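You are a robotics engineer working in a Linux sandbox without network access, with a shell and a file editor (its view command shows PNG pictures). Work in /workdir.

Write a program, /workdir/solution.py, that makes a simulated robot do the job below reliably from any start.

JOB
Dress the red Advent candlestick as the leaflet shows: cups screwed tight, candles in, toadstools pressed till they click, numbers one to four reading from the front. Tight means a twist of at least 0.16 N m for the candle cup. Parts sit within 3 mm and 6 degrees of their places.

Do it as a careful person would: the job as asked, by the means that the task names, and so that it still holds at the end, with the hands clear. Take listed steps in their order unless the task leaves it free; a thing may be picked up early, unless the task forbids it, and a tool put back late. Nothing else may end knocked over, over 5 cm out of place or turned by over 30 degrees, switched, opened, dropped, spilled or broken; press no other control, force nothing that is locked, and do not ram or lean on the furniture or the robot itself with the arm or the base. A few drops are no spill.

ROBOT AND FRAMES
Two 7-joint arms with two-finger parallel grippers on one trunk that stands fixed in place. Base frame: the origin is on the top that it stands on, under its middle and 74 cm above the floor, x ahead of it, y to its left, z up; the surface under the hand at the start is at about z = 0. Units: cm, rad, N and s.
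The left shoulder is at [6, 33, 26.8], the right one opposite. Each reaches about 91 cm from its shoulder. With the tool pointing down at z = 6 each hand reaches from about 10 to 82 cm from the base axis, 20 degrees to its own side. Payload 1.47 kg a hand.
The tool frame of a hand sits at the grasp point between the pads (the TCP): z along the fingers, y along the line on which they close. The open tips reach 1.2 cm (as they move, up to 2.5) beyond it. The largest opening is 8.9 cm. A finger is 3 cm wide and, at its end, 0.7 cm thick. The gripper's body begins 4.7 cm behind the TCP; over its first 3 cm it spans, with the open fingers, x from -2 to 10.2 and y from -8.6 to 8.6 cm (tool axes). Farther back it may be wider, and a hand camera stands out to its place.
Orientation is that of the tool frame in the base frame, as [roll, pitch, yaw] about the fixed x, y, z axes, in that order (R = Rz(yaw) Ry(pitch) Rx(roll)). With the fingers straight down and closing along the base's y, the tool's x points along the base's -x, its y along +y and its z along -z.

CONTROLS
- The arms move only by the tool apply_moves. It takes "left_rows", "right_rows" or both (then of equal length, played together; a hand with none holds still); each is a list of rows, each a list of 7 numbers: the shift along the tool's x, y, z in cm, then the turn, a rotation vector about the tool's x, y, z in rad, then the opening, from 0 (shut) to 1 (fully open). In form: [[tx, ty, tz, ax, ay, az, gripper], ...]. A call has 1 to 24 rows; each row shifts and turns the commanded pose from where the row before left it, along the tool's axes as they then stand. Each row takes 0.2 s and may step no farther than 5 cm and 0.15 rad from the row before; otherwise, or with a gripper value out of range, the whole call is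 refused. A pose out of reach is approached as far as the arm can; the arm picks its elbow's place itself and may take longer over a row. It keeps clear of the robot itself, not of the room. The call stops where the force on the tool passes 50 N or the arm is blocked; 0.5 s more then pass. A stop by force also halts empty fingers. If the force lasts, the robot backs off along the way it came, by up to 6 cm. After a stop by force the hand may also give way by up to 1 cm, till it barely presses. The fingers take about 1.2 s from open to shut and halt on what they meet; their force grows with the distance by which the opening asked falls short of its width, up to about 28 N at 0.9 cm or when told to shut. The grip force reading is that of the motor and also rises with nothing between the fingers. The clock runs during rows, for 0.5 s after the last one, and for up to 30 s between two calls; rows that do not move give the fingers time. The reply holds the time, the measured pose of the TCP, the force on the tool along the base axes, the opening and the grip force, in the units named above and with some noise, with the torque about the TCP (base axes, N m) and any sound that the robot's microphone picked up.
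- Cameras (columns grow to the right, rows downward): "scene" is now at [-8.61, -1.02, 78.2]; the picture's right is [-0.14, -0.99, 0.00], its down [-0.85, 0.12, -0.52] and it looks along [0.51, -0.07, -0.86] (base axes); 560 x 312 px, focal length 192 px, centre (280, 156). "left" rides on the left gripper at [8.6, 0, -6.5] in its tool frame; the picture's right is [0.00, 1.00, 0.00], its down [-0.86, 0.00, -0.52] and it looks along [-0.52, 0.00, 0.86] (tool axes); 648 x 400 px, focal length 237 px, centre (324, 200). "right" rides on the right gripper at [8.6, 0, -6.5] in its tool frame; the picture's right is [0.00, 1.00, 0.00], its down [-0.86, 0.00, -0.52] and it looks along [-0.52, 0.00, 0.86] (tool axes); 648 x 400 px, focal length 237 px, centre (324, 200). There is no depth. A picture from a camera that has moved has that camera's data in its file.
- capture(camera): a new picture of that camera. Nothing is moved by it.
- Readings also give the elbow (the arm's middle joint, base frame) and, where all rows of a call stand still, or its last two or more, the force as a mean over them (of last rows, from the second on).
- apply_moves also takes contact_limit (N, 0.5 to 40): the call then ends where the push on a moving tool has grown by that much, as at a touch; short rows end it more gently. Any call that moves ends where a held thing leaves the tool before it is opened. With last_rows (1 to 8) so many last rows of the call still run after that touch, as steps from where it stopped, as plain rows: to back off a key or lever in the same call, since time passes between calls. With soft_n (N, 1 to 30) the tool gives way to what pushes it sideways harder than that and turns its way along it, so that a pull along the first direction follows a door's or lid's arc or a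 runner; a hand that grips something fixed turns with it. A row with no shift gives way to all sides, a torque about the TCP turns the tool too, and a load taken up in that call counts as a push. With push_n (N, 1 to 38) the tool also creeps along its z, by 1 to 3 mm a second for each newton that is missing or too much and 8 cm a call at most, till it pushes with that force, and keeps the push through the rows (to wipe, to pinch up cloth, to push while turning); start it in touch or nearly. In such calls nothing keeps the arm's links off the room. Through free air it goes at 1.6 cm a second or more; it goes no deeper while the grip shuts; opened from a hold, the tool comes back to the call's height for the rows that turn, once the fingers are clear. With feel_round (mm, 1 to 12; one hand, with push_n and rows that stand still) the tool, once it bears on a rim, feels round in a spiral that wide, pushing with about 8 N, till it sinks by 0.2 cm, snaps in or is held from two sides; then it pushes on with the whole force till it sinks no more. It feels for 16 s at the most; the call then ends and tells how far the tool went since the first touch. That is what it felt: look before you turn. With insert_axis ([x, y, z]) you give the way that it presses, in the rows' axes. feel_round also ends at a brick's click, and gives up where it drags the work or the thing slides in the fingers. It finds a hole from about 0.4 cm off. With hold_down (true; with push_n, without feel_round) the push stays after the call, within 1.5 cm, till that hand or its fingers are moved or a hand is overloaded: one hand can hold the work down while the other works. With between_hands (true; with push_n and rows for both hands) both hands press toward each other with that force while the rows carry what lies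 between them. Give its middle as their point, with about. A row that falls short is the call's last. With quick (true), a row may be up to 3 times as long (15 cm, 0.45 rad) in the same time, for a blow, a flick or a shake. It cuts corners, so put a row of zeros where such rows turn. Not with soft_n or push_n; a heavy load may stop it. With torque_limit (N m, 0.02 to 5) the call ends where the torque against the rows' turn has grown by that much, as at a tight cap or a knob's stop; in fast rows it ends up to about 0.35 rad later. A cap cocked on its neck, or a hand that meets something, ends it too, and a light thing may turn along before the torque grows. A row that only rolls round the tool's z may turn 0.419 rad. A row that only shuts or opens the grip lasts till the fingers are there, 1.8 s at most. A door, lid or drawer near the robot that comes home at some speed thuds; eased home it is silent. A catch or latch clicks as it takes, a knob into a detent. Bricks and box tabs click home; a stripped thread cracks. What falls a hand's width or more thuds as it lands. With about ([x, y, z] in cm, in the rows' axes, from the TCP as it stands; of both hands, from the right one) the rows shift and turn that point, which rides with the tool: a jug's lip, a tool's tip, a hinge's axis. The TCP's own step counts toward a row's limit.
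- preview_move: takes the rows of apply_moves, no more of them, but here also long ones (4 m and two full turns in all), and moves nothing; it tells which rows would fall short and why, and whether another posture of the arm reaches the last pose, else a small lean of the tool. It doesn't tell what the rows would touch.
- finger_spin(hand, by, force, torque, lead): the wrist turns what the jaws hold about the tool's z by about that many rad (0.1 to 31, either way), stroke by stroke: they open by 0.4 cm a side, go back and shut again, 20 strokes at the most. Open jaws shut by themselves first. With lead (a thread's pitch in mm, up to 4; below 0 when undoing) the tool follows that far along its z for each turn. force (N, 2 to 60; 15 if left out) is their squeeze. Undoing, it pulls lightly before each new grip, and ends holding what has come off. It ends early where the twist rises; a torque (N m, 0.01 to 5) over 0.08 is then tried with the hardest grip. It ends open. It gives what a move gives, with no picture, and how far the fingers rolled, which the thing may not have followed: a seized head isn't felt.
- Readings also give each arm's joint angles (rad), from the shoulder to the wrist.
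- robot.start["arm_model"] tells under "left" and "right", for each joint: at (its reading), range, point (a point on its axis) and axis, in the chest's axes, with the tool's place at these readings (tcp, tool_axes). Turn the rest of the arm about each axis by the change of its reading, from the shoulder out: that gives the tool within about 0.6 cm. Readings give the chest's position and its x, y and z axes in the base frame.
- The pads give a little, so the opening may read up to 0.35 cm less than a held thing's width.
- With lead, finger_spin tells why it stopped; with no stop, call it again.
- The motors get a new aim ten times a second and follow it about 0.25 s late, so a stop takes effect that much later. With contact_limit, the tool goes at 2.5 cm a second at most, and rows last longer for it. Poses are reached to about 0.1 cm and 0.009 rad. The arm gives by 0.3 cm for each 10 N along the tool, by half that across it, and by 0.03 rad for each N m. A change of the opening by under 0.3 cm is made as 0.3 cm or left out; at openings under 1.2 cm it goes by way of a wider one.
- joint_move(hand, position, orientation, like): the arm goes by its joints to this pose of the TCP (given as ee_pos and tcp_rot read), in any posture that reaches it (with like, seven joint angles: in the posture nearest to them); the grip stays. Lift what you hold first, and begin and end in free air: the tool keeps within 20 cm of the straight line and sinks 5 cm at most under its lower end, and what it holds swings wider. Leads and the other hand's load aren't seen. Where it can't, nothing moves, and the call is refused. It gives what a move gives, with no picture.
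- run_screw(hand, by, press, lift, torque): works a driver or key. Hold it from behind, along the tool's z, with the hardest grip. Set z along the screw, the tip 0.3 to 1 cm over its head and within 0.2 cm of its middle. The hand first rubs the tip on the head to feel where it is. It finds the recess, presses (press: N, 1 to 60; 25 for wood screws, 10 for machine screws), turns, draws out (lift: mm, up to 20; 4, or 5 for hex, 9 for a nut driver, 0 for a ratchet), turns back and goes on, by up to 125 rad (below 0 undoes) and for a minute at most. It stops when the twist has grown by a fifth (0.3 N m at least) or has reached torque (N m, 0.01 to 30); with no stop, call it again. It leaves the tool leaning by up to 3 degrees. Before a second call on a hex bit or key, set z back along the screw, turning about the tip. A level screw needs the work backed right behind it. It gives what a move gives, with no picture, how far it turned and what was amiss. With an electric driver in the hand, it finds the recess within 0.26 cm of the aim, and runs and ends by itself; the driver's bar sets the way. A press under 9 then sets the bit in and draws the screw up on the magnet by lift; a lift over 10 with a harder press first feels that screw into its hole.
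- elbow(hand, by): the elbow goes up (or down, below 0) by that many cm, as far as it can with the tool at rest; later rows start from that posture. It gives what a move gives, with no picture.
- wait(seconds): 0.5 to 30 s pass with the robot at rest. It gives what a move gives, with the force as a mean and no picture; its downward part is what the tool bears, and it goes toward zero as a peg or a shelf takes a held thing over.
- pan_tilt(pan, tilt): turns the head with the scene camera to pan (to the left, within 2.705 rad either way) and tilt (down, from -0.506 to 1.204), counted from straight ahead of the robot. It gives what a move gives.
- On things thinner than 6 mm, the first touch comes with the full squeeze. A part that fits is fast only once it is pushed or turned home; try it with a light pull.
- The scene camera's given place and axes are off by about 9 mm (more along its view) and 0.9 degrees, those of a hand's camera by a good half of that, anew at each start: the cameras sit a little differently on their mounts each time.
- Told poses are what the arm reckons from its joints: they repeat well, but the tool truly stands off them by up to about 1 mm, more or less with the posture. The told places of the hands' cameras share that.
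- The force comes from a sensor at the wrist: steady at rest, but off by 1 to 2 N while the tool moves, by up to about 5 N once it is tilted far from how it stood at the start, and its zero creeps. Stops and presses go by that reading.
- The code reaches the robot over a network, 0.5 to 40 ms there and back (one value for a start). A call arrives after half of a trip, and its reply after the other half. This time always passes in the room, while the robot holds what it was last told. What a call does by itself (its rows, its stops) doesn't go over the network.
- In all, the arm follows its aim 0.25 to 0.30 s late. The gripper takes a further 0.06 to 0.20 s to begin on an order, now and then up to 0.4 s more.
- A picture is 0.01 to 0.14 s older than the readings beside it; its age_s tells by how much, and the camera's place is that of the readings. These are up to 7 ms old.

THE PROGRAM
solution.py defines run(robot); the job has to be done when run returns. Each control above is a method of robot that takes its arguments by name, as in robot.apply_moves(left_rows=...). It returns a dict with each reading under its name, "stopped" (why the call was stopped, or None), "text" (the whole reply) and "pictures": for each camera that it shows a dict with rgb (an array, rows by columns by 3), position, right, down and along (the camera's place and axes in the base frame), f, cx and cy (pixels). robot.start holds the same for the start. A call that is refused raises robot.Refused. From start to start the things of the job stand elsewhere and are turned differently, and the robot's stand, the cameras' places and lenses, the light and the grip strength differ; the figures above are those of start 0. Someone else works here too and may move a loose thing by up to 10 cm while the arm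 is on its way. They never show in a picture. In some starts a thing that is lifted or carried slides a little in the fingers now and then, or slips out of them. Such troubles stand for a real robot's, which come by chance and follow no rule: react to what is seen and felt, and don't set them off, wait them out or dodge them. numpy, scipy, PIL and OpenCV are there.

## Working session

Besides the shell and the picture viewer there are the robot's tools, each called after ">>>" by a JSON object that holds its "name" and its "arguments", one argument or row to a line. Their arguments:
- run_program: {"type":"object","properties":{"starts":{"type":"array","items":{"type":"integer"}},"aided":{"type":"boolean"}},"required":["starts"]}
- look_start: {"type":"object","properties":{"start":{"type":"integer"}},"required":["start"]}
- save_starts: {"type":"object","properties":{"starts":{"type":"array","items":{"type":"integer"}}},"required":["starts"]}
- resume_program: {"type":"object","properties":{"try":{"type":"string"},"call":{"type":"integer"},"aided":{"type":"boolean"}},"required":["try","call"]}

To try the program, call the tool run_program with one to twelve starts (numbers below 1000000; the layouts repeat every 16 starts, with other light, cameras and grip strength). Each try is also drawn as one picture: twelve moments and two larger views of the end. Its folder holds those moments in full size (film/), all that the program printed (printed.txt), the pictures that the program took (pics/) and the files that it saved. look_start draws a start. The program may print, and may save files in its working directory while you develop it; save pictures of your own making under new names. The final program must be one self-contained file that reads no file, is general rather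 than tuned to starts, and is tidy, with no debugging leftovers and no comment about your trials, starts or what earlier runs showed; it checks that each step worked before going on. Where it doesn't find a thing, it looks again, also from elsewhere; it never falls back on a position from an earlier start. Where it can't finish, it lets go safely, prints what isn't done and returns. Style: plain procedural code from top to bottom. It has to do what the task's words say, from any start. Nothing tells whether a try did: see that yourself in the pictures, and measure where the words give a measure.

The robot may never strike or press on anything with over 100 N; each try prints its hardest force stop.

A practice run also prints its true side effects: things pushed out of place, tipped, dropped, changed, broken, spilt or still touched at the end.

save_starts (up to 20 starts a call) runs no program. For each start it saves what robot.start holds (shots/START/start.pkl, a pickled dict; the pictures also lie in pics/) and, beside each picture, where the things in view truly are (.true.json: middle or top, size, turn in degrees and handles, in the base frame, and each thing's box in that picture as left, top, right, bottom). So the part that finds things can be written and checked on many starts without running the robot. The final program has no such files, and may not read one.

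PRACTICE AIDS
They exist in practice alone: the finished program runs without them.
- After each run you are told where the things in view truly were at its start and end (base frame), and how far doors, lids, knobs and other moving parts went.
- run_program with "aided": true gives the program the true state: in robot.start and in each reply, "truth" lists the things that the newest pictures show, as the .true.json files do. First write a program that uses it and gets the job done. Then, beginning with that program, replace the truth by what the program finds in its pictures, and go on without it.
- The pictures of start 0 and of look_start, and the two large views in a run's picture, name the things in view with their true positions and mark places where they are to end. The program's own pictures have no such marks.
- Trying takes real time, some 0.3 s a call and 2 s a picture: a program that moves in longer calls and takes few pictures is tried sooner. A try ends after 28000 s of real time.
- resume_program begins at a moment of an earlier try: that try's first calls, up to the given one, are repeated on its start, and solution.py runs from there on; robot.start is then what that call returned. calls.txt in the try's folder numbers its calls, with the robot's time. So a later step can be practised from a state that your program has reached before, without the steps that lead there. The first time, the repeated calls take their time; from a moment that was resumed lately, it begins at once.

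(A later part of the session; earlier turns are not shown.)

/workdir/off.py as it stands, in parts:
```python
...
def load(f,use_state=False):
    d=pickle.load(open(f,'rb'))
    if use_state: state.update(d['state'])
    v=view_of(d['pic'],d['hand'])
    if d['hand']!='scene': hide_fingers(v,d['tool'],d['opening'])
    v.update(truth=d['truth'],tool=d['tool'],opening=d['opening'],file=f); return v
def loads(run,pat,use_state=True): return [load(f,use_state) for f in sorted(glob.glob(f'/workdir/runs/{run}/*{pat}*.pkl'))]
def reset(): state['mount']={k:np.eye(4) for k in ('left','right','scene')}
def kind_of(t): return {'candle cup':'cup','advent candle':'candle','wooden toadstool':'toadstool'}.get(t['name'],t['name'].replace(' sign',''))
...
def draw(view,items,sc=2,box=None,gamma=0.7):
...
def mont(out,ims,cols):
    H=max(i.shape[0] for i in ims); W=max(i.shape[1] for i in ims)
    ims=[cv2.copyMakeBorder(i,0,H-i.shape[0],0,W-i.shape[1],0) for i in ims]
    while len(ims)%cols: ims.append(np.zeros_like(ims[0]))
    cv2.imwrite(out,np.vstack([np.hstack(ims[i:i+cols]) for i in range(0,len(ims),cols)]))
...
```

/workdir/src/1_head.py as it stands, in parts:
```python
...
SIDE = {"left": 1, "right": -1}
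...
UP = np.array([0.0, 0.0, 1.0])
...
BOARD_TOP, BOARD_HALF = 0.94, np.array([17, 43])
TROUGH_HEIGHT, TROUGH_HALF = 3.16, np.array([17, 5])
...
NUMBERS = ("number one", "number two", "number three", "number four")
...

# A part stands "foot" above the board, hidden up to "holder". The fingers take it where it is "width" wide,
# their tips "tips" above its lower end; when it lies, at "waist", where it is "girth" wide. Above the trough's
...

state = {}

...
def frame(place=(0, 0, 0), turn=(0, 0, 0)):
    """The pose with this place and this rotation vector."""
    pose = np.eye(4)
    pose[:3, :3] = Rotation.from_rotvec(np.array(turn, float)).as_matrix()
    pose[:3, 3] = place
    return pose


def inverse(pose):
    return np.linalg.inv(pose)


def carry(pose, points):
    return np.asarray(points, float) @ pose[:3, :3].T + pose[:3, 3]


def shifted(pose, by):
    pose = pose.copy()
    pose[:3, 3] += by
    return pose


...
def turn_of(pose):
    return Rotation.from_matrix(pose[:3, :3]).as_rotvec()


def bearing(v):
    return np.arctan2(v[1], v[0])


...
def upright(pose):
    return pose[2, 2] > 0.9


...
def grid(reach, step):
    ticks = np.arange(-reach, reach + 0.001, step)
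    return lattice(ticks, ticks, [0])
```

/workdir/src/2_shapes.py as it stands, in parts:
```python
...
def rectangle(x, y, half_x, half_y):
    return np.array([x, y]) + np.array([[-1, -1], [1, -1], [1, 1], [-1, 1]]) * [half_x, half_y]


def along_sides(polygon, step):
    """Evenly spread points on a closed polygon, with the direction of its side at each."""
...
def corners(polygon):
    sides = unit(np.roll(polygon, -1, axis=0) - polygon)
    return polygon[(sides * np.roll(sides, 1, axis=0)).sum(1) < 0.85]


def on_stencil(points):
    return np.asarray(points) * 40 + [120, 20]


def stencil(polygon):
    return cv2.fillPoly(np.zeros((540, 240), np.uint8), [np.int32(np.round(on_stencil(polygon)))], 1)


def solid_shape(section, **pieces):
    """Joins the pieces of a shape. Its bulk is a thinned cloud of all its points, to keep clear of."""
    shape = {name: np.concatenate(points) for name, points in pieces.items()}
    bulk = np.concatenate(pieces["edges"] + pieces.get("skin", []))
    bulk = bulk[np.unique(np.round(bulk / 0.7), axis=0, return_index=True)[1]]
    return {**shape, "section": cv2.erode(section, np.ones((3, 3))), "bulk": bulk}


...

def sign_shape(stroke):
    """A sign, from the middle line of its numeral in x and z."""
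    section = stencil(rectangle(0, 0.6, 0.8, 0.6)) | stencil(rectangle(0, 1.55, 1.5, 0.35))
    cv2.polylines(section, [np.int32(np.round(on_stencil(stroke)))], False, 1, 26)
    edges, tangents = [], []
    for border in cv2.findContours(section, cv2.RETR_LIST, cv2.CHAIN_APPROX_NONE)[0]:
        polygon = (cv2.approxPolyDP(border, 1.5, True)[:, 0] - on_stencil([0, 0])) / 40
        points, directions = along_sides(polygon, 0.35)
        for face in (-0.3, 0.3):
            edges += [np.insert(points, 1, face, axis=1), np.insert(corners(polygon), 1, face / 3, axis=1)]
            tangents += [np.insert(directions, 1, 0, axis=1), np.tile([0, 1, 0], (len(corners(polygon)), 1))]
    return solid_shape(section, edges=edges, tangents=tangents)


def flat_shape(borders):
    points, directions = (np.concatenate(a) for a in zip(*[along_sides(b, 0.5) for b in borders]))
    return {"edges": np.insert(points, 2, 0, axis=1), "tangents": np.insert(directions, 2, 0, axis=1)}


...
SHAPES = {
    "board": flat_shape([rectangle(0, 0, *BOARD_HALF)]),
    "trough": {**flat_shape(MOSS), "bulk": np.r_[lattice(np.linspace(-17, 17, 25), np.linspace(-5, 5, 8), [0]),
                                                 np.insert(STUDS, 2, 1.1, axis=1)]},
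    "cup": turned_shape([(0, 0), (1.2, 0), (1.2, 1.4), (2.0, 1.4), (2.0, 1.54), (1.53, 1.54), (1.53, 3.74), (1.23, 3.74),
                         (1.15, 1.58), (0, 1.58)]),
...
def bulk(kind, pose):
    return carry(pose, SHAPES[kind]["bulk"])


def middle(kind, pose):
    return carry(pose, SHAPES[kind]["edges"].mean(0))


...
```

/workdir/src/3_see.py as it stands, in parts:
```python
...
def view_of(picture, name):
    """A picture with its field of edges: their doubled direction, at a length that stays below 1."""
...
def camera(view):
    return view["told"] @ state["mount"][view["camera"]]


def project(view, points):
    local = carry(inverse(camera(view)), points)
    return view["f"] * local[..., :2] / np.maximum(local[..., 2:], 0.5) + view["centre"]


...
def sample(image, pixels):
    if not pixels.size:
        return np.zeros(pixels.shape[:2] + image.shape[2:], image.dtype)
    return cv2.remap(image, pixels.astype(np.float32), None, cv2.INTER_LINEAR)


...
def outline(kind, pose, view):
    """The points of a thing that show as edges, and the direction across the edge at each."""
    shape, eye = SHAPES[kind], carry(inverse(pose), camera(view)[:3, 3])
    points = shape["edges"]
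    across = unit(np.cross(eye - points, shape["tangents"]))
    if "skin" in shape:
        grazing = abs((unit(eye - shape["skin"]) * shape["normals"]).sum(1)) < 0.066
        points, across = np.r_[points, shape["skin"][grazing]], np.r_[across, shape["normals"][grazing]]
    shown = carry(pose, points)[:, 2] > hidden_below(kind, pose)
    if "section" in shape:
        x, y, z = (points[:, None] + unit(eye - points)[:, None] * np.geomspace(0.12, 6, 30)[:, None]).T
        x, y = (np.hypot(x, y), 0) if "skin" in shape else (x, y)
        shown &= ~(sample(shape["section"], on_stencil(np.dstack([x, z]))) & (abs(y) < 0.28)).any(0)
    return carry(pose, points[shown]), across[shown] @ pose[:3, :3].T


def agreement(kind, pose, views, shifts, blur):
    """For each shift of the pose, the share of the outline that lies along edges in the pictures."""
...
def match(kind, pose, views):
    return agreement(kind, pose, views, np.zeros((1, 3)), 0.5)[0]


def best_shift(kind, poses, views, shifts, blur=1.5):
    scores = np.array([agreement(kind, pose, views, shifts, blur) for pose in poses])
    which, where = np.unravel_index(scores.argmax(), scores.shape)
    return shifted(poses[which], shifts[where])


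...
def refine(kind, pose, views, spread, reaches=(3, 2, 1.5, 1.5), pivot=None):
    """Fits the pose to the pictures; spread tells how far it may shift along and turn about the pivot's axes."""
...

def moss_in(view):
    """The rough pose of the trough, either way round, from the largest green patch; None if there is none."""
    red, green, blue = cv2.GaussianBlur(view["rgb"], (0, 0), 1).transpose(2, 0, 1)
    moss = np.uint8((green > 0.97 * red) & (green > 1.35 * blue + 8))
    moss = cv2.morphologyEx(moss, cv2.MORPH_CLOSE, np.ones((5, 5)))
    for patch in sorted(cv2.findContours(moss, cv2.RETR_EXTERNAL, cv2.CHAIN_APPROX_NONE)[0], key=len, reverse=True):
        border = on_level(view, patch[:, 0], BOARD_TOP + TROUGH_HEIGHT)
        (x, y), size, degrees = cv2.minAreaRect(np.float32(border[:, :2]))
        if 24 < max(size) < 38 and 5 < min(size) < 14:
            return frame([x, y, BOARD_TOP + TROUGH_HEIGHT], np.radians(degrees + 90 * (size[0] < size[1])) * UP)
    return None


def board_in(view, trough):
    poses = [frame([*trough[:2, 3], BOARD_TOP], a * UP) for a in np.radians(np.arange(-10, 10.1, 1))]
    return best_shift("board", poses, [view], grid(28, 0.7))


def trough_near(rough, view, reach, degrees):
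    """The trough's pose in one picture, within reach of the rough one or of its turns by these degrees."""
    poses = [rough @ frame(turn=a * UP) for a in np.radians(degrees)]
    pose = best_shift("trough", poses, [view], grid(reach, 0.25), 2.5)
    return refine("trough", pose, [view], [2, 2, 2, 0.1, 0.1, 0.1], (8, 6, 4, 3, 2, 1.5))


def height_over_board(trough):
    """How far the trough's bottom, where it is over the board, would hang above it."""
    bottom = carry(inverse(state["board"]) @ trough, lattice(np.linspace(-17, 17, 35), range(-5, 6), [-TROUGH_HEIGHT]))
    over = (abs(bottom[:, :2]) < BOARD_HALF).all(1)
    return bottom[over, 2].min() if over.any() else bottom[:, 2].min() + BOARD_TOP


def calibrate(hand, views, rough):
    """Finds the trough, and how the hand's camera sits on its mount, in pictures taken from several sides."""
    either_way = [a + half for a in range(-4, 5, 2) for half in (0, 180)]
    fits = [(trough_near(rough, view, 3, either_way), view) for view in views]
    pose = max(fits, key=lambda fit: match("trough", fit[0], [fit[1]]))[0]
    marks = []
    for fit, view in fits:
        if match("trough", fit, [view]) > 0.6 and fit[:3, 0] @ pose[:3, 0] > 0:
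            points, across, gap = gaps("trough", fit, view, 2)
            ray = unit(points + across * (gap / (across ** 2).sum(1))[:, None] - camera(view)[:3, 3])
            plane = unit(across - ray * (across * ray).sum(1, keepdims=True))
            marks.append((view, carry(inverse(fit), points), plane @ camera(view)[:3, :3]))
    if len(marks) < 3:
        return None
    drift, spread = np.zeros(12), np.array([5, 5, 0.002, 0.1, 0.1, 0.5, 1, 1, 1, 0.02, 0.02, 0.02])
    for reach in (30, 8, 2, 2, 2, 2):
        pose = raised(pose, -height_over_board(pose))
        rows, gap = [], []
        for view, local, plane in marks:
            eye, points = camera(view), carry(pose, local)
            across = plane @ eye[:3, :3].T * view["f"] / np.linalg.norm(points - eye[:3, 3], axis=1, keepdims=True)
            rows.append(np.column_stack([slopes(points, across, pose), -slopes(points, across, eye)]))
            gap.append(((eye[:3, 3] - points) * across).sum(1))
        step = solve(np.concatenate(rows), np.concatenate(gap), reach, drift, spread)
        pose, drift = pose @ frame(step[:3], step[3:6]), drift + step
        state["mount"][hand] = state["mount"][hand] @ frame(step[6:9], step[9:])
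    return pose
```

View /workdir/start0/pics/000_scene.png

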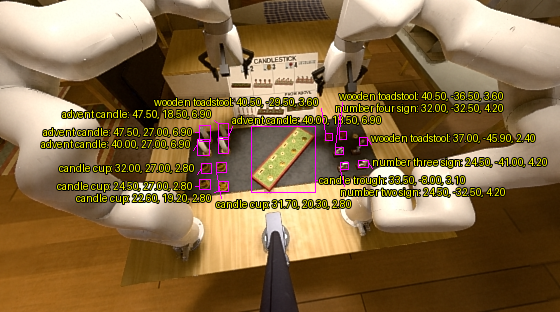

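```bash
cd /workdir && cat > t1.py <<'EOF'
from off import *
for run in ['010_start29','010_start24','010_start16','010_start17']:
    sc=loads(run,'above_scene',False); reset()
    v=sc[0]
    tr=[t for t in v['truth'] if 'trough' in t['name']]
    print(run,tr)
    for s in sc:
        r=moss_in(s); print(None if r is None else (r[:3,3],np.degrees(bearing(r[:3,0]))))
    c=project(v,np.array([[tr[0]['centre'][0],tr[0]['centre'][1],4.1]]))[0].astype(int)
    print(v['rgb'][c[1]-3:c[1]+4,c[0]-3:c[0]+4].reshape(-1,3).mean(0))
vs=loads('010_start29','board_left',False)[:4]; reset()
rough=moss_in(loads('010_start29','above_scene',False)[0])
either_way = [a + half for a in range(-4, 5, 2) for half in (0, 180)]
ims=[]
for v in vs:
    f=trough_near(rough,v,3,either_way); print(f[:3,3],np.degrees(bearing(f[:3,0])),match('trough',f,[v]))
    ims.append(draw(v,[('trough',f)],1))
mont('v/a.png',ims,2)
EOF
python t1.py
```

```text
010_start29 [{'name': 'candle trough', 'centre': [26.3, 12.4, 3.1], 'size': [34.0, 10.0, 4.3], 'yaw': 60.0, 'tilt': 0, 'foot_top_z': [0.9, 5.2]}]
(array([25.1 , 12.39,  4.1 ]), np.float64(60.37478256225586))
(array([25.1 , 12.39,  4.1 ]), np.float64(60.37478256225586))
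(array([25.09, 12.36,  4.1 ]), np.float64(60.37478256225586))
[150.73 146.86  79.82]
010_start24 [{'name': 'candle trough', 'centre': [25.2, -1.8, 3.1], 'size': [34.0, 10.0, 4.3], 'yaw': -102.0, 'tilt': 0, 'foot_top_z': [0.9, 5.2]}]
None
None
None
None
[159.35 152.39  75.96]
010_start16 [{'name': 'candle trough', 'centre': [33.5, -8.0, 3.1], 'size': [34.0, 10.0, 4.3], 'yaw': 135.0, 'tilt': 0, 'foot_top_z': [0.9, 5.2]}]
(array([31.47, -7.94,  4.1 ]), np.float64(134.03478622436523))
[166.24 162.1   87.76]
010_start17 [{'name': 'candle trough', 'centre': [33.6, 8.9, 3.1], 'size': [34.0, 10.0, 4.3], 'yaw': 123.0, 'tilt': 0, 'foot_top_z': [0.9, 5.2]}]
(array([32.62,  8.55,  4.1 ]), np.float64(122.74486541748047))
[184.69 179.69 101.88]
[26.37 11.44  3.73] 61.028040949016265 0.33607226792835104
[25.62 14.5   3.46] -119.73365068329984 0.27329643565082246
[26.27 15.25  1.49] -122.73879882829489 0.25491500203363454
[26.88 13.18  6.06] 60.35236799861156 0.8774276930240031
```

View /workdir/v/a.png

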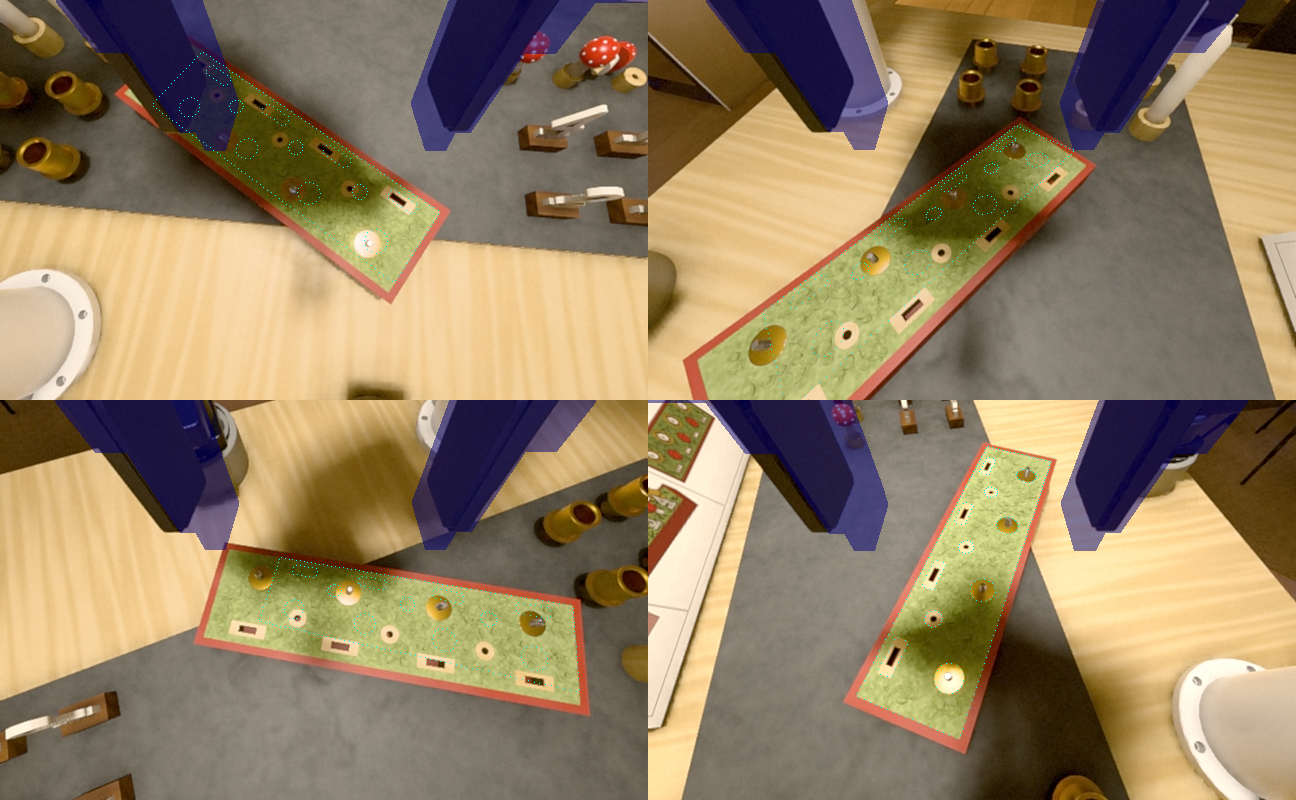

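```bash
cd /workdir && ls runs/009_start10 | head -20; cat > t2.py <<'EOF'
from off import *
SHAPES['rim']=flat_shape([rectangle(0,0,16.8,4.8)])
fs=sorted(glob.glob('runs/010_*/001*scene.pkl'))+sorted(glob.glob('runs/00[89]_*/*scene*.pkl'))
for f in fs:
    d=pickle.load(open(f,'rb')); reset()
    if 'pic' not in d: print(f,d.keys()); break
    v=view_of(d['pic'],'scene')
    tr=[t for t in d['truth'] if 'trough' in t['name']][0]
    t0=time.time()
    out=[]
    for kind in ('rim','trough'):
        poses=[frame([34,0,4.1],a*UP) for a in np.radians(np.arange(0,180 if kind=='rim' else 360,3))]
        g=grid(24,0.8)
        sc=np.array([agreement(kind,p,[v],g,1.5) for p in poses]); i,j=np.unravel_index(sc.argmax(),sc.shape); p=shifted(poses[i],g[j])
        far=np.linalg.norm(g-g[j],axis=1)>5
        out.append((p[:2,3]-tr['centre'][:2],round((np.degrees(bearing(p[:3,0]))-tr['yaw']+90)%360-90),round(sc.max(),2),round(sc[:,far].max(),2)))
    print(f.split('/')[1],out,round(time.time()-t0,1))
EOF
python t2.py
```

```text
001_scene.pkl
002_cal_left.pkl
003_cal_left.pkl
004_cal_left.pkl
005_survey_cup.pkl
006_hover_cup.pkl
007_grip_cup.pkl
008_over_cup.pkl
009_hover_cup.pkl
010_grip_cup.pkl
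011_over_cup.pkl
012_hover_cup.pkl
013_grip_cup.pkl
014_over_cup.pkl
015_hover_cup.pkl
016_grip_cup.pkl
017_over_cup.pkl
018_survey_advent.pkl
019_hover_advent.pkl
020_grip_advent.pkl
010_start16 [(array([-1.9,  0. ]), 0, np.float64(0.79), np.float64(0.54)), (array([-1.9,  0. ]), 0, np.float64(0.46), np.float64(0.33))] 3.0
010_start17 [(array([-1.2, -0.1]), 0, np.float64(0.82), np.float64(0.55)), (array([-1.2, -0.1]), 0, np.float64(0.49), np.float64(0.3))] 3.1
010_start20 [(array([-2.1, -0.5]), 179, np.float64(0.78), np.float64(0.5)), (array([-1.3, -0.5]), -1, np.float64(0.5), np.float64(0.33))] 2.8
010_start24 [(array([-0.8, -0.6]), 180, np.float64(0.8), np.float64(0.54)), (array([-0.8, -0.6]), 0, np.float64(0.48), np.float64(0.33))] 2.6
010_start25 [(array([ 0.8, -3. ]), 1, np.float64(0.82), np.float64(0.55)), (array([ 0.8, -3. ]), 1, np.float64(0.49), np.float64(0.33))] 3.0
010_start27 [(array([0. , 1.5]), -1, np.float64(0.75), np.float64(0.52)), (array([0. , 1.5]), -1, np.float64(0.48), np.float64(0.31))] 2.9
010_start29 [(array([-1.1, -0.4]), 0, np.float64(0.81), np.float64(0.56)), (array([-1.1, -0.4]), 0, np.float64(0.44), np.float64(0.34))] 3.7
010_start31 [(array([-0.5,  0.6]), 0, np.float64(0.73), np.float64(0.5)), (array([-0.5,  0.6]), 0, np.float64(0.45), np.float64(0.35))] 3.1
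008_start1 [(array([-0.4, -0.9]), 0, np.float64(0.83), np.float64(0.56)), (array([-0.4, -0.1]), 0, np.float64(0.47), np.float64(0.33))] 3.1
008_start2 [(array([-0.3,  0.6]), 182, np.float64(0.79), np.float64(0.54)), (array([-0.3,  0.6]), 2, np.float64(0.48), np.float64(0.32))] 2.9
008_start3 [(array([-1.1, -0.8]), 180, np.float64(0.82), np.float64(0.55)), (array([-1.1, -0.8]), 0, np.float64(0.5), np.float64(0.34))] 3.0
009_start10 [(array([ 0.7, -0.1]), 179, np.float64(0.81), np.float64(0.56)), (array([ 0.7, -0.1]), -1, np.float64(0.49), np.float64(0.34))] 3.1
009_start11 [(array([0. , 0.7]), 2, np.float64(0.75), np.float64(0.54)), (array([0. , 0.7]), 2, np.float64(0.47), np.float64(0.31))] 2.7
009_start12 [(array([-1.3,  0. ]), 181, np.float64(0.77), np.float64(0.52)), (array([-1.3,  0. ]), 1, np.float64(0.46), np.float64(0.34))] 2.9
009_start13 [(array([0.5, 0.4]), 0, np.float64(0.79), np.float64(0.54)), (array([1.3, 1.2]), 0, np.float64(0.44), np.float64(0.35))] 2.7
009_start14 [(array([-1.1,  0.5]), 1, np.float64(0.8), np.float64(0.54)), (array([-1.1,  0.5]), 1, np.float64(0.49), np.float64(0.31))] 2.9
009_start15 [(array([0.3, 0.6]), 0, np.float64(0.74), np.float64(0.49)), (array([0.3, 1.4]), 0, np.float64(0.44), np.float64(0.34))] 2.9
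009_start4 [(array([ 1.1, -1.3]), 179, np.float64(0.79), np.float64(0.54)), (array([ 1.1, -1.3]), -1, np.float64(0.48), np.float64(0.32))] 2.8
009_start5 [(array([0.8, 1.1]), -2, np.float64(0.78), np.float64(0.53)), (array([0.8, 1.1]), -2, np.float64(0.49), np.float64(0.32))] 3.0
009_start6 [(array([ 0.6, -0.1]), 181, np.float64(0.81), np.float64(0.54)), (array([ 0.6, -0.1]), 1, np.float64(0.44), np.float64(0.35))] 2.9
009_start7 [(array([-1. , -1.1]), 182, np.float64(0.81), np.float64(0.55)), (array([-1. , -1.1]), 2, np.float64(0.49), np.float64(0.32))] 2.9
009_start8 [(array([0., 1.]), 180, np.float64(0.81), np.float64(0.55)), (array([0., 1.]), 0, np.float64(0.48), np.float64(0.33))] 2.5
009_start9 [(array([ 0.8, -1.4]), 1, np.float64(0.79), np.float64(0.54)), (array([ 0.8, -1.4]), 1, np.float64(0.47), np.float64(0.33))] 3.0
```

```bash
cd /workdir && python - <<'EOF'
import re
s=open('src/3_see.py').read()
a=s.index('def moss_in(view):'); b=s.index('def board_in(')
s=s[:a]+'''def trough_in(view):
    poses = [frame([34, 0, BOARD_TOP + TROUGH_HEIGHT], a * UP) for a in np.radians(np.arange(0, 360, 3))]
    return best_shift("trough", poses, [view], grid(24, 0.8))


'''+s[b:]
a=s.index('def trough_near('); b=s.index('def height_over_board(')
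s=s[:a]+'''def trough_near(rough, view, reach, degrees, depths=(0,)):
    """The trough's pose in one picture: within reach of the rough one, turned by one of the degrees."""
    poses = [shifted(rough, depth * camera(view)[:3, 2]) @ frame(turn=a * UP) for a in np.radians(degrees) for depth in depths]
    pose = best_shift("trough", poses, [view], grid(reach, 0.3), 2.5)
    return refine("trough", pose, [view], [2, 2, 2, 0.1, 0.1, 0.1], (8, 6, 4, 3, 2, 1.5))


'''+s[b:]
s=s.replace("fits = [(trough_near(rough, view, 3, either_way), view) for view in views]","fits = [(trough_near(rough, view, 4.5, either_way, np.arange(-3, 3.1)), view) for view in views]")
open('src/3_see.py','w').write(s)
EOF
cat > t3.py <<'EOF'
from off import *
out={}
for run in sorted(os.listdir('runs')):
    if not run.startswith('010'): continue
    reset(); sc=loads(run,'above_scene',False)[0]
    rough=trough_in(sc); state['board']=board_in(sc,rough); state['trough']=rough
    tr=[t for t in sc['truth'] if 'trough' in t['name']][0]
    for h in SIDE:
        vs=loads(run,'board_'+h,False)[:4]
        if not vs: continue
        t0=time.time(); p=calibrate(h,vs,state['trough'])
        print(run,h,None if p is None else (p[:3,3]-[*tr['centre'][:2],0],round(np.degrees(bearing(p[:3,0]))-tr['yaw'],1),np.degrees(p[2,:2]),state['mount'][h][:3,3],np.degrees(turn_of(state['mount'][h])),np.array([match('trough',p,[v]) for v in vs])),tr['foot_top_z'],round(time.time()-t0,1))
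EOF
python t3.py
```

```text
010_start16 left (array([-0.01, -0.04,  4.11]), np.float64(-0.1), array([0.01, 0.08]), array([-0.31, -0.08,  0.36]), array([-0.41, -0.22, -0.37]), array([0.88, 0.86, 0.85, 0.88])) [0.9, 5.2] 1.1
010_start16 right (array([-0.03, -0.01,  4.12]), np.float64(-0.1), array([0.02, 0.15]), array([-0.23,  0.08, -0.52]), array([-0.77,  0.04,  0.17]), array([0.89, 0.84, 0.82, 0.87])) [0.9, 5.2] 1.0
010_start17 left (array([0.02, 0.02, 4.12]), np.float64(0.4), array([-0.01, -0.19]), array([-0.3 ,  0.36, -0.86]), array([-0.39,  0.27,  0.1 ]), array([0.88, 0.84, 0.88, 0.84])) [0.9, 5.2] 1.0
010_start17 right (array([0.04, 0.01, 4.11]), np.float64(0.4), array([0.04, 0.01]), array([ 0.3 ,  0.16, -0.85]), array([ 0.05, -0.  ,  0.54]), array([0.88, 0.86, 0.87, 0.86])) [0.9, 5.2] 1.1
010_start20 left (array([-0.  , -0.02,  4.24]), np.float64(-0.2), array([-0.57, -0.19]), array([ 0.45,  0.55, -0.72]), array([ 0.57, -0.04, -0.3 ]), array([0.85, 0.87, 0.83, 0.86])) [0.6, 5.2] 1.1
010_start20 right (array([-0.07, -0.1 ,  4.21]), np.float64(-0.3), array([-0.55,  0.09]), array([ 0.02,  0.05, -1.13]), array([0.26, 0.48, 0.23]), array([0.87, 0.88, 0.87, 0.86])) [0.6, 5.2] 1.0
010_start25 left (array([-0.03, -0.04,  4.19]), np.float64(-0.1), array([-0.61, -0.58]), array([-0.06,  0.66,  0.32]), array([ 0.58,  0.14, -0.65]), array([0.85, 0.85, 0.83, 0.85])) [0.6, 5.3] 1.1
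010_start25 right (array([-0.11,  0.02,  4.18]), np.float64(-0.3), array([-0.56, -0.47]), array([-0.54,  0.08,  0.11]), array([0.06, 0.23, 0.2 ]), array([0.88, 0.88, 0.86, 0.85])) [0.6, 5.3] 1.0
010_start27 left (array([ 0.01, -0.06,  4.21]), np.float64(0.2), array([-0.99, -0.3 ]), array([-0.07,  0.51,  0.14]), array([ 0.64, -0.4 ,  0.01]), array([0.84, 0.88, 0.86, 0.88])) [0.6, 5.3] 1.0
010_start27 right (array([-0.02,  0.02,  4.17]), np.float64(0.2), array([-0.59, -0.12]), array([-0.08,  0.34,  1.06]), array([ 0.28,  0.18, -0.08]), array([0.86, 0.85, 0.84, 0.85])) [0.6, 5.3] 1.0
010_start29 left (array([ 0.09, -0.02,  4.15]), np.float64(0.2), array([-0.07, -0.36]), array([-0.34,  0.09,  2.06]), array([ 0.33, -0.02,  0.13]), array([0.81, 0.86, 0.89, 0.88])) [0.9, 5.2] 1.1
010_start31 left (array([-0.12, -0.06,  3.83]), np.float64(-0.6), array([-1.21, -2.81]), array([-0.14,  0.27, -0.54]), array([-0.05, -0.48,  0.41]), array([0.91, 0.87, 0.8 , 0.86])) [-0.1, 5.3] 1.1
010_start31 right (array([-0.09, -0.04,  3.83]), np.float64(-0.6), array([-1.14, -2.84]), array([-0.43, -0.34, -0.45]), array([-0.18,  0.17,  0.4 ]), array([0.88, 0.85, 0.89, 0.88])) [-0.1, 5.3] 1.1
```

```bash
cd /workdir && python - <<'EOF'
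s=open('src/1_head.py').read()
a=s.index('# A part stands'); b=s.index('state = {}')
s=s[:a]+'''# A part stands "foot" above the board, hidden up to "holder", or lies at one of its "tilts". The fingers take it
# where it is "width" wide, their tips "tips" above its lower end; when it lies, at "waist", where it is "girth" wide.
# Above the trough's top, its lower end meets the socket at "mouth", is let go at "rest" and ends at "home".
PARTS = {
    "cup": dict(foot=0.0, holder=0.0, tilts=(102, 60), width=3.05, tips=1.85, waist=1.47, girth=4.0,
                mouth=1.1, rest=0.38, home=0.0),
    "toadstool": dict(foot=0.2, holder=1.38, tilts=(92, 73), width=2.95, tips=1.8, waist=3.6, girth=2.95,
                      mouth=0.0, rest=-0.35, home=-1.2),
    "candle": dict(foot=0.0, holder=1.7, tilts=(90,), width=2.2, tips=7.6, waist=8.0, girth=2.2,
                   mouth=3.74, rest=1.58, home=1.58),
    **{number: dict(foot=0.2, holder=1.45, tilts=(90, -90), width=0.6, tips=2.4, waist=1.55, girth=3.0,
                    mouth=0.0, rest=-1.2, home=-1.2) for number in NUMBERS},
}

'''+s[b:]
open('src/1_head.py','w').write(s)
EOF
cat > src/4_spot.py <<'EOF'


# ---------------------------------------------------------------- finding the parts

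def over(name, half, points):
    return (abs(carry(inverse(state[name]), points)[..., :2]) < half).all(-1)


def ground(points):
    """The height of the table, the board or the trough under these points."""
    return np.where(over("trough", TROUGH_HALF, points), state["trough"][2, 3], BOARD_TOP * over("board", BOARD_HALF, points))


def attitudes(kind, lying):
    """Poses in which a thing can rest on level ground, with its middle over the origin."""
    for tilt in np.radians(PARTS[kind]["tilts"] if lying else [0]):
        for heading in np.radians(np.arange(0, 360, 15) if lying or kind in NUMBERS else [0]):
            pose = frame(turn=heading * UP) @ frame(turn=[tilt, 0, 0])
            foot = PARTS[kind]["foot"] if kind in PARTS and not lying else 0
            yield shifted(pose, [*-middle(kind, pose)[:2], foot - bulk(kind, pose)[:, 2].min()])


def fitted(kind, pose, views):
    """A loose part, its pose fitted to the pictures."""
    spread = [0.5, 0.5, 0.1, 0.01, 0.01, 0.3 * (kind in NUMBERS)] if upright(pose) else [0.5, 0.5, 0.2, 0.2, 0.2, 0.3]
    pose = refine(kind, pose, views, spread)
    return {"kind": kind, "pose": pose, "match": match(kind, pose, views)}


def clash(one, other):
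    """Whether two things would take the same room."""
    a, b = (carry(part["pose"], np.outer(np.linspace(0.15, 0.85, 8), UP) * SHAPES[part["kind"]]["edges"][:, 2].max())
            for part in (one, other))
    return np.linalg.norm(a[:, None] - b, axis=2).min() < 1.1


def busy_spots(views, centre, reach):
    """Places on the ground that have edges near them in the pictures."""
    spots = centre + grid(reach, 0.4)
    spots[:, 2] = ground(spots)
    edges = [sample(cv2.blur(np.linalg.norm(view["field"], axis=2), (15, 15)), project(view, spots + UP)[None])[0]
             for view in views]
    return spots[np.median(edges, axis=0) > 0.1]


def sightings(kind, lying, views, spots):
    """The likeliest poses of a kind of thing at these spots, fitted to the pictures."""
    poses, found = list(attitudes(kind, lying)), []
    tiles = np.unique(spots[:, :2] // 9, axis=0, return_inverse=True)[1].ravel()
    scores = np.zeros((len(poses), len(spots)))
    for tile in range(tiles.max(initial=-1) + 1):
        scores[:, tiles == tile] = [agreement(kind, pose, views, spots[tiles == tile], 2.0) for pose in poses]
    while len(found) < 8 and scores.max(initial=0) > 0.05:
        which, where = np.unravel_index(scores.argmax(), scores.shape)
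        found.append(fitted(kind, shifted(poses[which], spots[where]), views))
        alike = [np.linalg.norm(turn_of(inverse(poses[which]) @ pose)) < 1 for pose in poses]
        scores[np.ix_(alike, np.linalg.norm(spots - spots[where], axis=1) < 1.5)] = 0
    return found
EOF
git init -q . 2>/dev/null; mv src/4_move.py src/5_move.py; mv src/5_look.py src/6_look.py
cat > t4.py <<'EOF'
from off import *
run=sys.argv[1]
for h in ('left','right'):
    vs=loads(run,'survey_'+h)
    c=carry(state['board'],[0,29*SIDE[h],0]); t0=time.time()
    spots=busy_spots(vs,c,22); print(h,len(spots))
    truth={}
    for v in vs:
        for t in v['truth']: truth[(t['name'],tuple(t['centre']))]=t
    truth=list(truth.values())
    for kind,lying in [(k,l) for l in (0,1) for k in (['cup','candle','toadstool','number one','number three','ring']) if not (k=='ring' and l)]:
        t0=time.time(); f=sightings(kind,lying,vs,spots); f.sort(key=lambda p:-p['match'])
        s=''
        for p in f[:6]:
            m=middle(kind,p['pose']); t=min(truth,key=lambda t:np.linalg.norm(m[:2]-t['centre'][:2])); d=np.linalg.norm(m[:2]-t['centre'][:2])
            s+=f" {p['match']:.2f}:{kind_of(t)[-5:]}{'L' if t['tilt']>30 else ''}@{d:.1f}"
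        print(' ',kind,lying,f'{time.time()-t0:.1f}s',s)
EOF
python t4.py 010_start17; python t4.py 010_start27
```

```text
left 11874
  cup 0 0.5s  0.83:cup@0.0 0.80:cup@0.1 0.77:cup@0.0 0.72:cup@0.1 0.45:andle@0.4 0.36:andle@0.3
  candle 0 0.5s  0.78:andle@0.1 0.71:andle@0.0 0.70:andle@0.1 0.42:andle@0.7 0.35:andle@11.7 0.25:andle@2.3
  toadstool 0 0.3s  0.64:cup@0.0 0.53:cup@0.1 0.53:cup@0.4 0.52:cup@0.1 0.34:andle@0.3 0.29:andle@0.3
  number one 0 4.0s  0.48:andle@12.8 0.43:andle@11.7 0.36:andle@12.4 0.32:cup@6.2 0.31:cup@6.2 0.22:rough@5.7
  number three 0 5.0s  0.30:rough@6.9 0.30:rough@5.7 0.29:cup@6.2 0.28:cup@6.7 0.27:rough@6.9 0.25:cup@5.3
  ring 0 0.3s  0.36:cup@0.4 0.33:cup@0.7 0.33:cup@0.6 0.30:andle@0.8 0.29:andle@1.8 0.29:andle@0.9
  cup 1 11.8s  0.52:cup@0.3 0.50:cup@0.3 0.45:cup@0.3 0.45:cup@0.4 0.43:cup@0.2 0.43:cup@0.3
  candle 1 5.3s  0.56:andle@19.6 0.55:andle@20.2 0.51:andle@17.1 0.46:andle@18.8 0.44:andle@20.1 0.44:andle@17.3
  toadstool 1 9.4s  0.33:cup@0.6 0.33:cup@0.8 0.32:cup@0.7 0.31:cup@0.6 0.21:cup@7.4 0.21:andle@13.5
  number one 1 9.1s  0.32:rough@5.1 0.31:cup@6.4 0.31:rough@4.4 0.28:rough@8.0 0.28:rough@5.7 0.26:cup@6.1
  number three 1 9.4s  0.20:cup@1.0 0.17:andle@0.5 0.16:cup@1.1 0.16:rough@3.9 0.15:cup@0.6 0.15:rough@4.7
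right 10697
  cup 0 0.5s  0.41:stool@0.1 0.37:stool@0.2 0.28:stool@11.5 0.28:stool@17.0 0.18:stool@13.8 0.17:three@0.4
  candle 0 0.5s  0.34:stool@17.8 0.31:stool@15.1 0.26:stool@16.6 0.26:stool@13.9 0.25:stool@18.3 0.14:stool@12.4
  toadstool 0 0.3s  0.69:stool@0.1 0.65:stool@0.0 0.23:stool@15.8 0.19:r one@10.7 0.19:stoolL@17.2 0.18:stool@11.2
  number one 0 3.7s  0.48:stool@17.1 0.47:stool@16.2 0.44:stool@15.6 0.44:stool@17.7 0.40:stoolL@17.9 0.40:stool@16.9
  number three 0 4.6s  0.26:stool@17.2 0.25:stoolL@16.4 0.25:stool@15.8 0.23:rough@12.3 0.22:stool@10.3 0.20:rough@13.3
  ring 0 0.2s  0.69:stoolL@2.0 0.40:stool@0.2 0.32:stool@17.3 0.31:stool@0.1 0.26:stool@11.5 0.25:r one@1.0
  cup 1 10.9s  0.21:stool@11.9 0.21:stool@14.1 0.20:stool@16.9 0.18:stool@16.9 0.18:stool@12.0 0.18:stool@13.5
  candle 1 5.4s  0.64:stool@19.6 0.64:stool@18.5 0.63:stool@17.6 0.62:stool@16.5 0.61:stool@20.7 0.57:stool@17.4
  toadstool 1 9.2s  0.52:stoolL@0.2 0.33:stool@18.1 0.30:stool@16.7 0.26:stool@12.5 0.22:stool@18.2 0.21:stool@12.2
  number one 1 8.6s  0.32:stool@12.1 0.29:stool@12.7 0.29:rough@12.5 0.28:stool@10.9 0.28:stool@14.5 0.25:three@1.4
  number three 1 9.5s  0.20:stool@12.0 0.20:rough@12.9 0.19:stool@11.2 0.18:stool@13.3 0.17:stool@17.2 0.17:stool@14.9
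left 11447
  cup 0 0.5s  0.84:cup@0.2 0.82:cup@0.2 0.79:cup@0.2 0.68:cup@0.2 0.46:andle@0.3 0.40:andle@0.2
  candle 0 0.5s  0.77:andle@0.2 0.70:andle@0.2 0.63:andle@0.1 0.39:andle@0.7 0.35:andle@11.6 0.26:andle@19.3
  toadstool 0 0.4s  0.66:cup@0.1 0.55:cup@0.4 0.48:cup@0.5 0.47:cup@0.2 0.34:andle@0.3 0.34:andle@0.2
  number one 0 4.9s  0.46:andle@12.0 0.43:andle@12.5 0.42:andle@12.3 0.41:andle@20.1 0.36:andle@11.0 0.36:andle@12.7
  number three 0 5.2s  0.36:andle@12.1 0.33:andle@11.3 0.31:andle@13.4 0.26:andle@12.7 0.22:andle@0.6 0.21:andle@1.5
  ring 0 0.3s  0.34:andle@3.0 0.28:cup@0.3 0.27:andle@1.0 0.27:andle@0.6 0.27:cup@0.2 0.25:andle@1.7
  cup 1 12.3s  0.45:cup@0.3 0.45:cup@0.3 0.43:cup@0.2 0.43:cup@0.1 0.43:cup@0.3 0.39:cup@0.5
  candle 1 5.9s  0.55:andle@19.5 0.50:andle@18.0 0.47:andle@15.8 0.47:andle@13.8 0.45:andle@19.1 0.44:andle@16.6
  toadstool 1 9.3s  0.28:andle@0.8 0.28:andle@1.1 0.27:cup@0.7 0.26:cup@1.1 0.26:cup@0.5 0.25:cup@0.7
  number one 1 9.8s  0.24:andle@17.5 0.24:andle@13.9 0.19:andle@2.9 0.18:andle@13.7 0.18:andle@1.0 0.18:cup@11.0
  number three 1 10.0s  0.19:cup@1.1 0.16:andle@2.4 0.16:andle@1.4 0.15:cup@0.8 0.15:cup@1.1 0.14:cup@0.9
right 11420
  cup 0 0.6s  0.43:stool@0.0 0.29:stool@0.2 0.19:stoolL@5.5 0.18:three@0.3 0.16:stool@7.3 0.16:stool@17.1
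  candle 0 0.5s  0.20:stool@15.5 0.14:rough@8.6 0.13:rough@5.5 0.11:stool@6.0 0.11:stool@7.2 0.10:rough@5.3
  toadstool 0 0.4s  0.69:stool@0.0 0.59:stool@0.1 0.20:stoolL@3.7 0.19:stoolL@4.9 0.17:stool@15.4 0.17:stool@8.4
  number one 0 4.5s  0.34:stool@15.6 0.31:stool@15.6 0.30:rough@10.4 0.29:rough@5.7 0.28:rough@5.8 0.27:rough@5.7
  number three 0 5.3s  0.38:stool@9.2 0.37:stool@8.1 0.35:stool@7.6 0.32:rough@10.8 0.23:rough@6.0 0.21:rough@5.8
  ring 0 0.3s  0.76:stoolL@4.8 0.45:stool@0.1 0.33:stool@10.4 0.27:rough@4.7 0.26: four@0.3 0.21:stool@17.4
  cup 1 12.7s  0.28:rough@10.1 0.26:rough@11.8 0.26:rough@5.5 0.25:stool@16.7 0.25:rough@10.3 0.23:rough@8.9
  candle 1 5.6s  0.51:rough@5.2 0.48:stool@7.9 0.46:rough@6.5 0.41:rough@10.3 0.39:rough@4.5 0.38:rough@4.8
  toadstool 1 9.8s  0.45:stoolL@0.1 0.31:stool@17.4 0.31:stool@6.1 0.24:rough@9.7 0.22:stool@18.2 0.22:rough@11.1
  number one 1 9.1s  0.31:rough@4.7 0.29:stool@6.9 0.27:stool@11.3 0.26:stool@11.2 0.26:three@1.3 0.26:rough@4.5
  number three 1 9.6s  0.19:stool@7.2 0.18:rough@6.1 0.18:rough@5.9 0.18:rough@3.3 0.17:stool@10.9 0.16:rough@7.0
```

```bash
cd /workdir && cat > t5.py <<'EOF'
from off import *
run=sys.argv[1]; ims=[]
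vs=loads(run,'survey_right')
truth={}
for v in vs:
    for t in v['truth']: truth[(t['name'],tuple(t['centre']))]=t
truth=[t for t in truth.values() if 'sign' in t['name']]
items=[]
for t in truth:
    k=kind_of(t); p=frame([*t['centre'][:2],BOARD_TOP+.2],np.radians(t['yaw'])*UP); f=fitted(k,p,vs); items.append((k,f['pose']))
    print(k,t['yaw'],f['pose'][:3,3]-p[:3,3],round(f['match'],2),[np.array([agreement(k,f['pose'],[v],np.zeros((1,3)),b)[0] for v in vs]) for b in (.5,1,2)])
mont('v/a.png',[draw(v,items,2,(items[0][1][:3,3]*.25+items[1][1][:3,3]*.25+items[2][1][:3,3]*.25+items[3][1][:3,3]*.25+[3,0,3],260)) for v in vs],2)
EOF
python t5.py 010_start17
```

```text
number one -90.0 [-0.03  0.03 -0.02] 0.49 [array([0.42, 0.5 , 0.49, 0.57]), array([0.3 , 0.39, 0.39, 0.49]), array([0.09, 0.21, 0.22, 0.32])]
number two -90.0 [ 0.01  0.   -0.03] 0.4 [array([0.34, 0.39, 0.43, 0.47]), array([0.3 , 0.31, 0.33, 0.42]), array([0.2 , 0.21, 0.22, 0.31])]
number three -90.0 [-0.02 -0.04 -0.02] 0.42 [array([0.38, 0.37, 0.41, 0.5 ]), array([0.32, 0.29, 0.3 , 0.43]), array([0.2 , 0.2 , 0.16, 0.29])]
number four -90.0 [0.04 0.   0.02] 0.39 [array([0.32, 0.35, 0.43, 0.46]), array([0.26, 0.27, 0.34, 0.41]), array([0.12, 0.16, 0.2 , 0.32])]
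```

View /workdir/v/a.png

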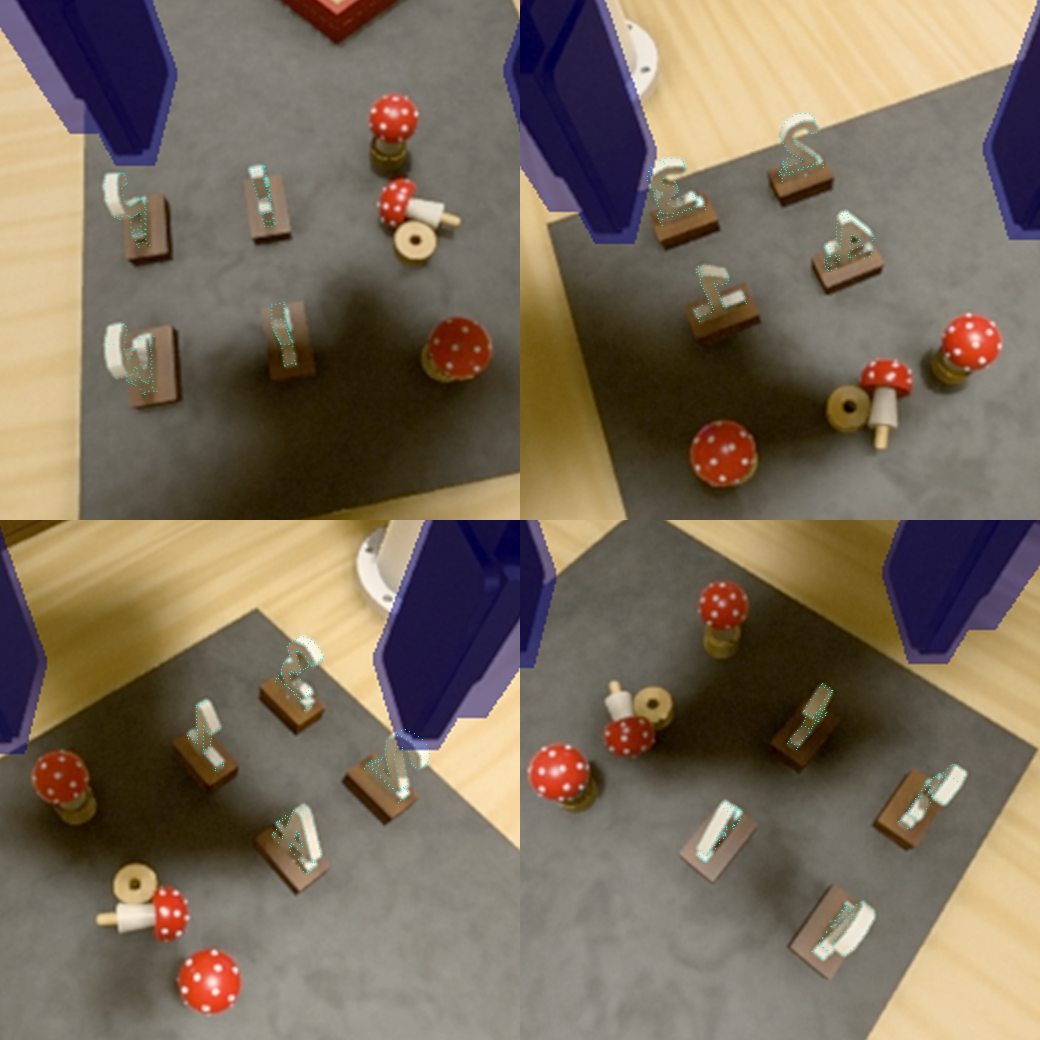

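```bash
cd /workdir && python - <<'EOF'
s=open('src/2_shapes.py').read()
a=s.index('def sign_shape(stroke):'); b=s.index('def flat_shape(')
s=s[:a]+'''def slab_shape(section, half):
    """A thing cut from a slab that is twice half thick, from its section in x and z."""
    edges, tangents = [], []
    for border in cv2.findContours(section, cv2.RETR_LIST, cv2.CHAIN_APPROX_NONE)[0]:
        polygon = (cv2.approxPolyDP(border, 1.5, True)[:, 0] - on_stencil([0, 0])) / 40
        points, directions = along_sides(polygon, 0.35)
        for face in (-half, half):
            edges.append(np.insert(points, 1, face, axis=1))
            tangents.append(np.insert(directions, 1, 0, axis=1))
        for across in np.arange(0.13 - half, half, 0.34):
            edges.append(np.insert(corners(polygon), 1, across, axis=1))
            tangents.append(np.tile([0, 1, 0], (len(corners(polygon)), 1)))
    return {**solid_shape(section, edges=edges, tangents=tangents), "half": half}


def sign_shape(stroke):
    """A sign, from the middle line of its numeral."""
    section = stencil(rectangle(0, 0.6, 0.8, 0.6)) | stencil(rectangle(0, 1.55, 1.5, 0.35))
    return slab_shape(cv2.polylines(section, [np.int32(np.round(on_stencil(stroke)))], False, 1, 26), 0.3)


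'''+s[b:]
open('src/2_shapes.py','w').write(s)
s=open('src/3_see.py').read()
s=s.replace("(abs(y) < 0.28)).any(0)",'(abs(y) < shape.get("half", 1) - 0.02)).any(0)')
open('src/3_see.py','w').write(s)
EOF
cat > t6.py <<'EOF'
from off import *
data=[]
for run in ['010_start16','010_start17']:
    vs=loads(run,'survey_right'); mount={k:v.copy() for k,v in state['mount'].items()}
    truth={}
    for v in vs:
        for t in v['truth']: truth[(t['name'],tuple(t['centre']))]=t
    data.append((vs,mount,[frame([*t['centre'][:2],BOARD_TOP],np.radians(t['yaw'])*UP) for t in truth.values() if 'sign' in t['name']]))
def score(d):
    SHAPES['block']=slab_shape(stencil(rectangle(0,d[2]/2,d[0],d[2]/2)),d[1]); r=[]
    for vs,m,ps in data:
        state['mount']=m
        r+=[match('block',refine('block',p,vs,[.2,.2,.01,0,0,.05]),vs) for p in ps]
    return np.mean(r)
d=np.array([1.9,1.0,1.3]); best=score(d)
for step in (.1,.05,.025):
    imp=True
    while imp:
        imp=False
        for i in range(3):
            for s in (step,-step):
                e=d.copy(); e[i]+=s; v=score(e)
                if v>best: best,d,imp=v,e,True
print(d,best)
vs=loads('010_start17','survey_left'); truth={}
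for v in vs:
    for t in v['truth']: truth[(t['name'],tuple(t['centre']))]=t
items=[]
for t in truth.values():
    if 'advent' in t['name']:
        f=fitted('candle',frame([*t['centre'][:2],BOARD_TOP]),vs); items.append(('candle',f['pose'])); print(t['centre'],t['tilt'],f['pose'][:3,3],[round(match('candle',f['pose'],[v]),2) for v in vs])
mont('v/a.png',[draw(v,items,1) for v in vs],2)
EOF
python t6.py
```

```text
[2.05 1.2  1.2 ] 0.5984940568210633
[39.6, 29.9, 6.9] 0 [39.63 29.84  0.97] [np.float64(0.73), np.float64(0.65), np.float64(0.75), np.float64(0.74)]
[39.5, 38.4, 6.9] 0 [39.57 38.39  0.94] [np.float64(0.58), np.float64(0.89), np.float64(0.91), np.float64(0.77)]
[47.1, 29.9, 6.9] 0 [47.09 29.89  0.91] [np.float64(0.66), np.float64(0.74), np.float64(0.7), np.float64(0.72)]
[47.0, 38.4, 6.9] 0 [47.01 38.47  0.86] [np.float64(0.77), np.float64(0.69), np.float64(0.79), np.float64(0.74)]
```

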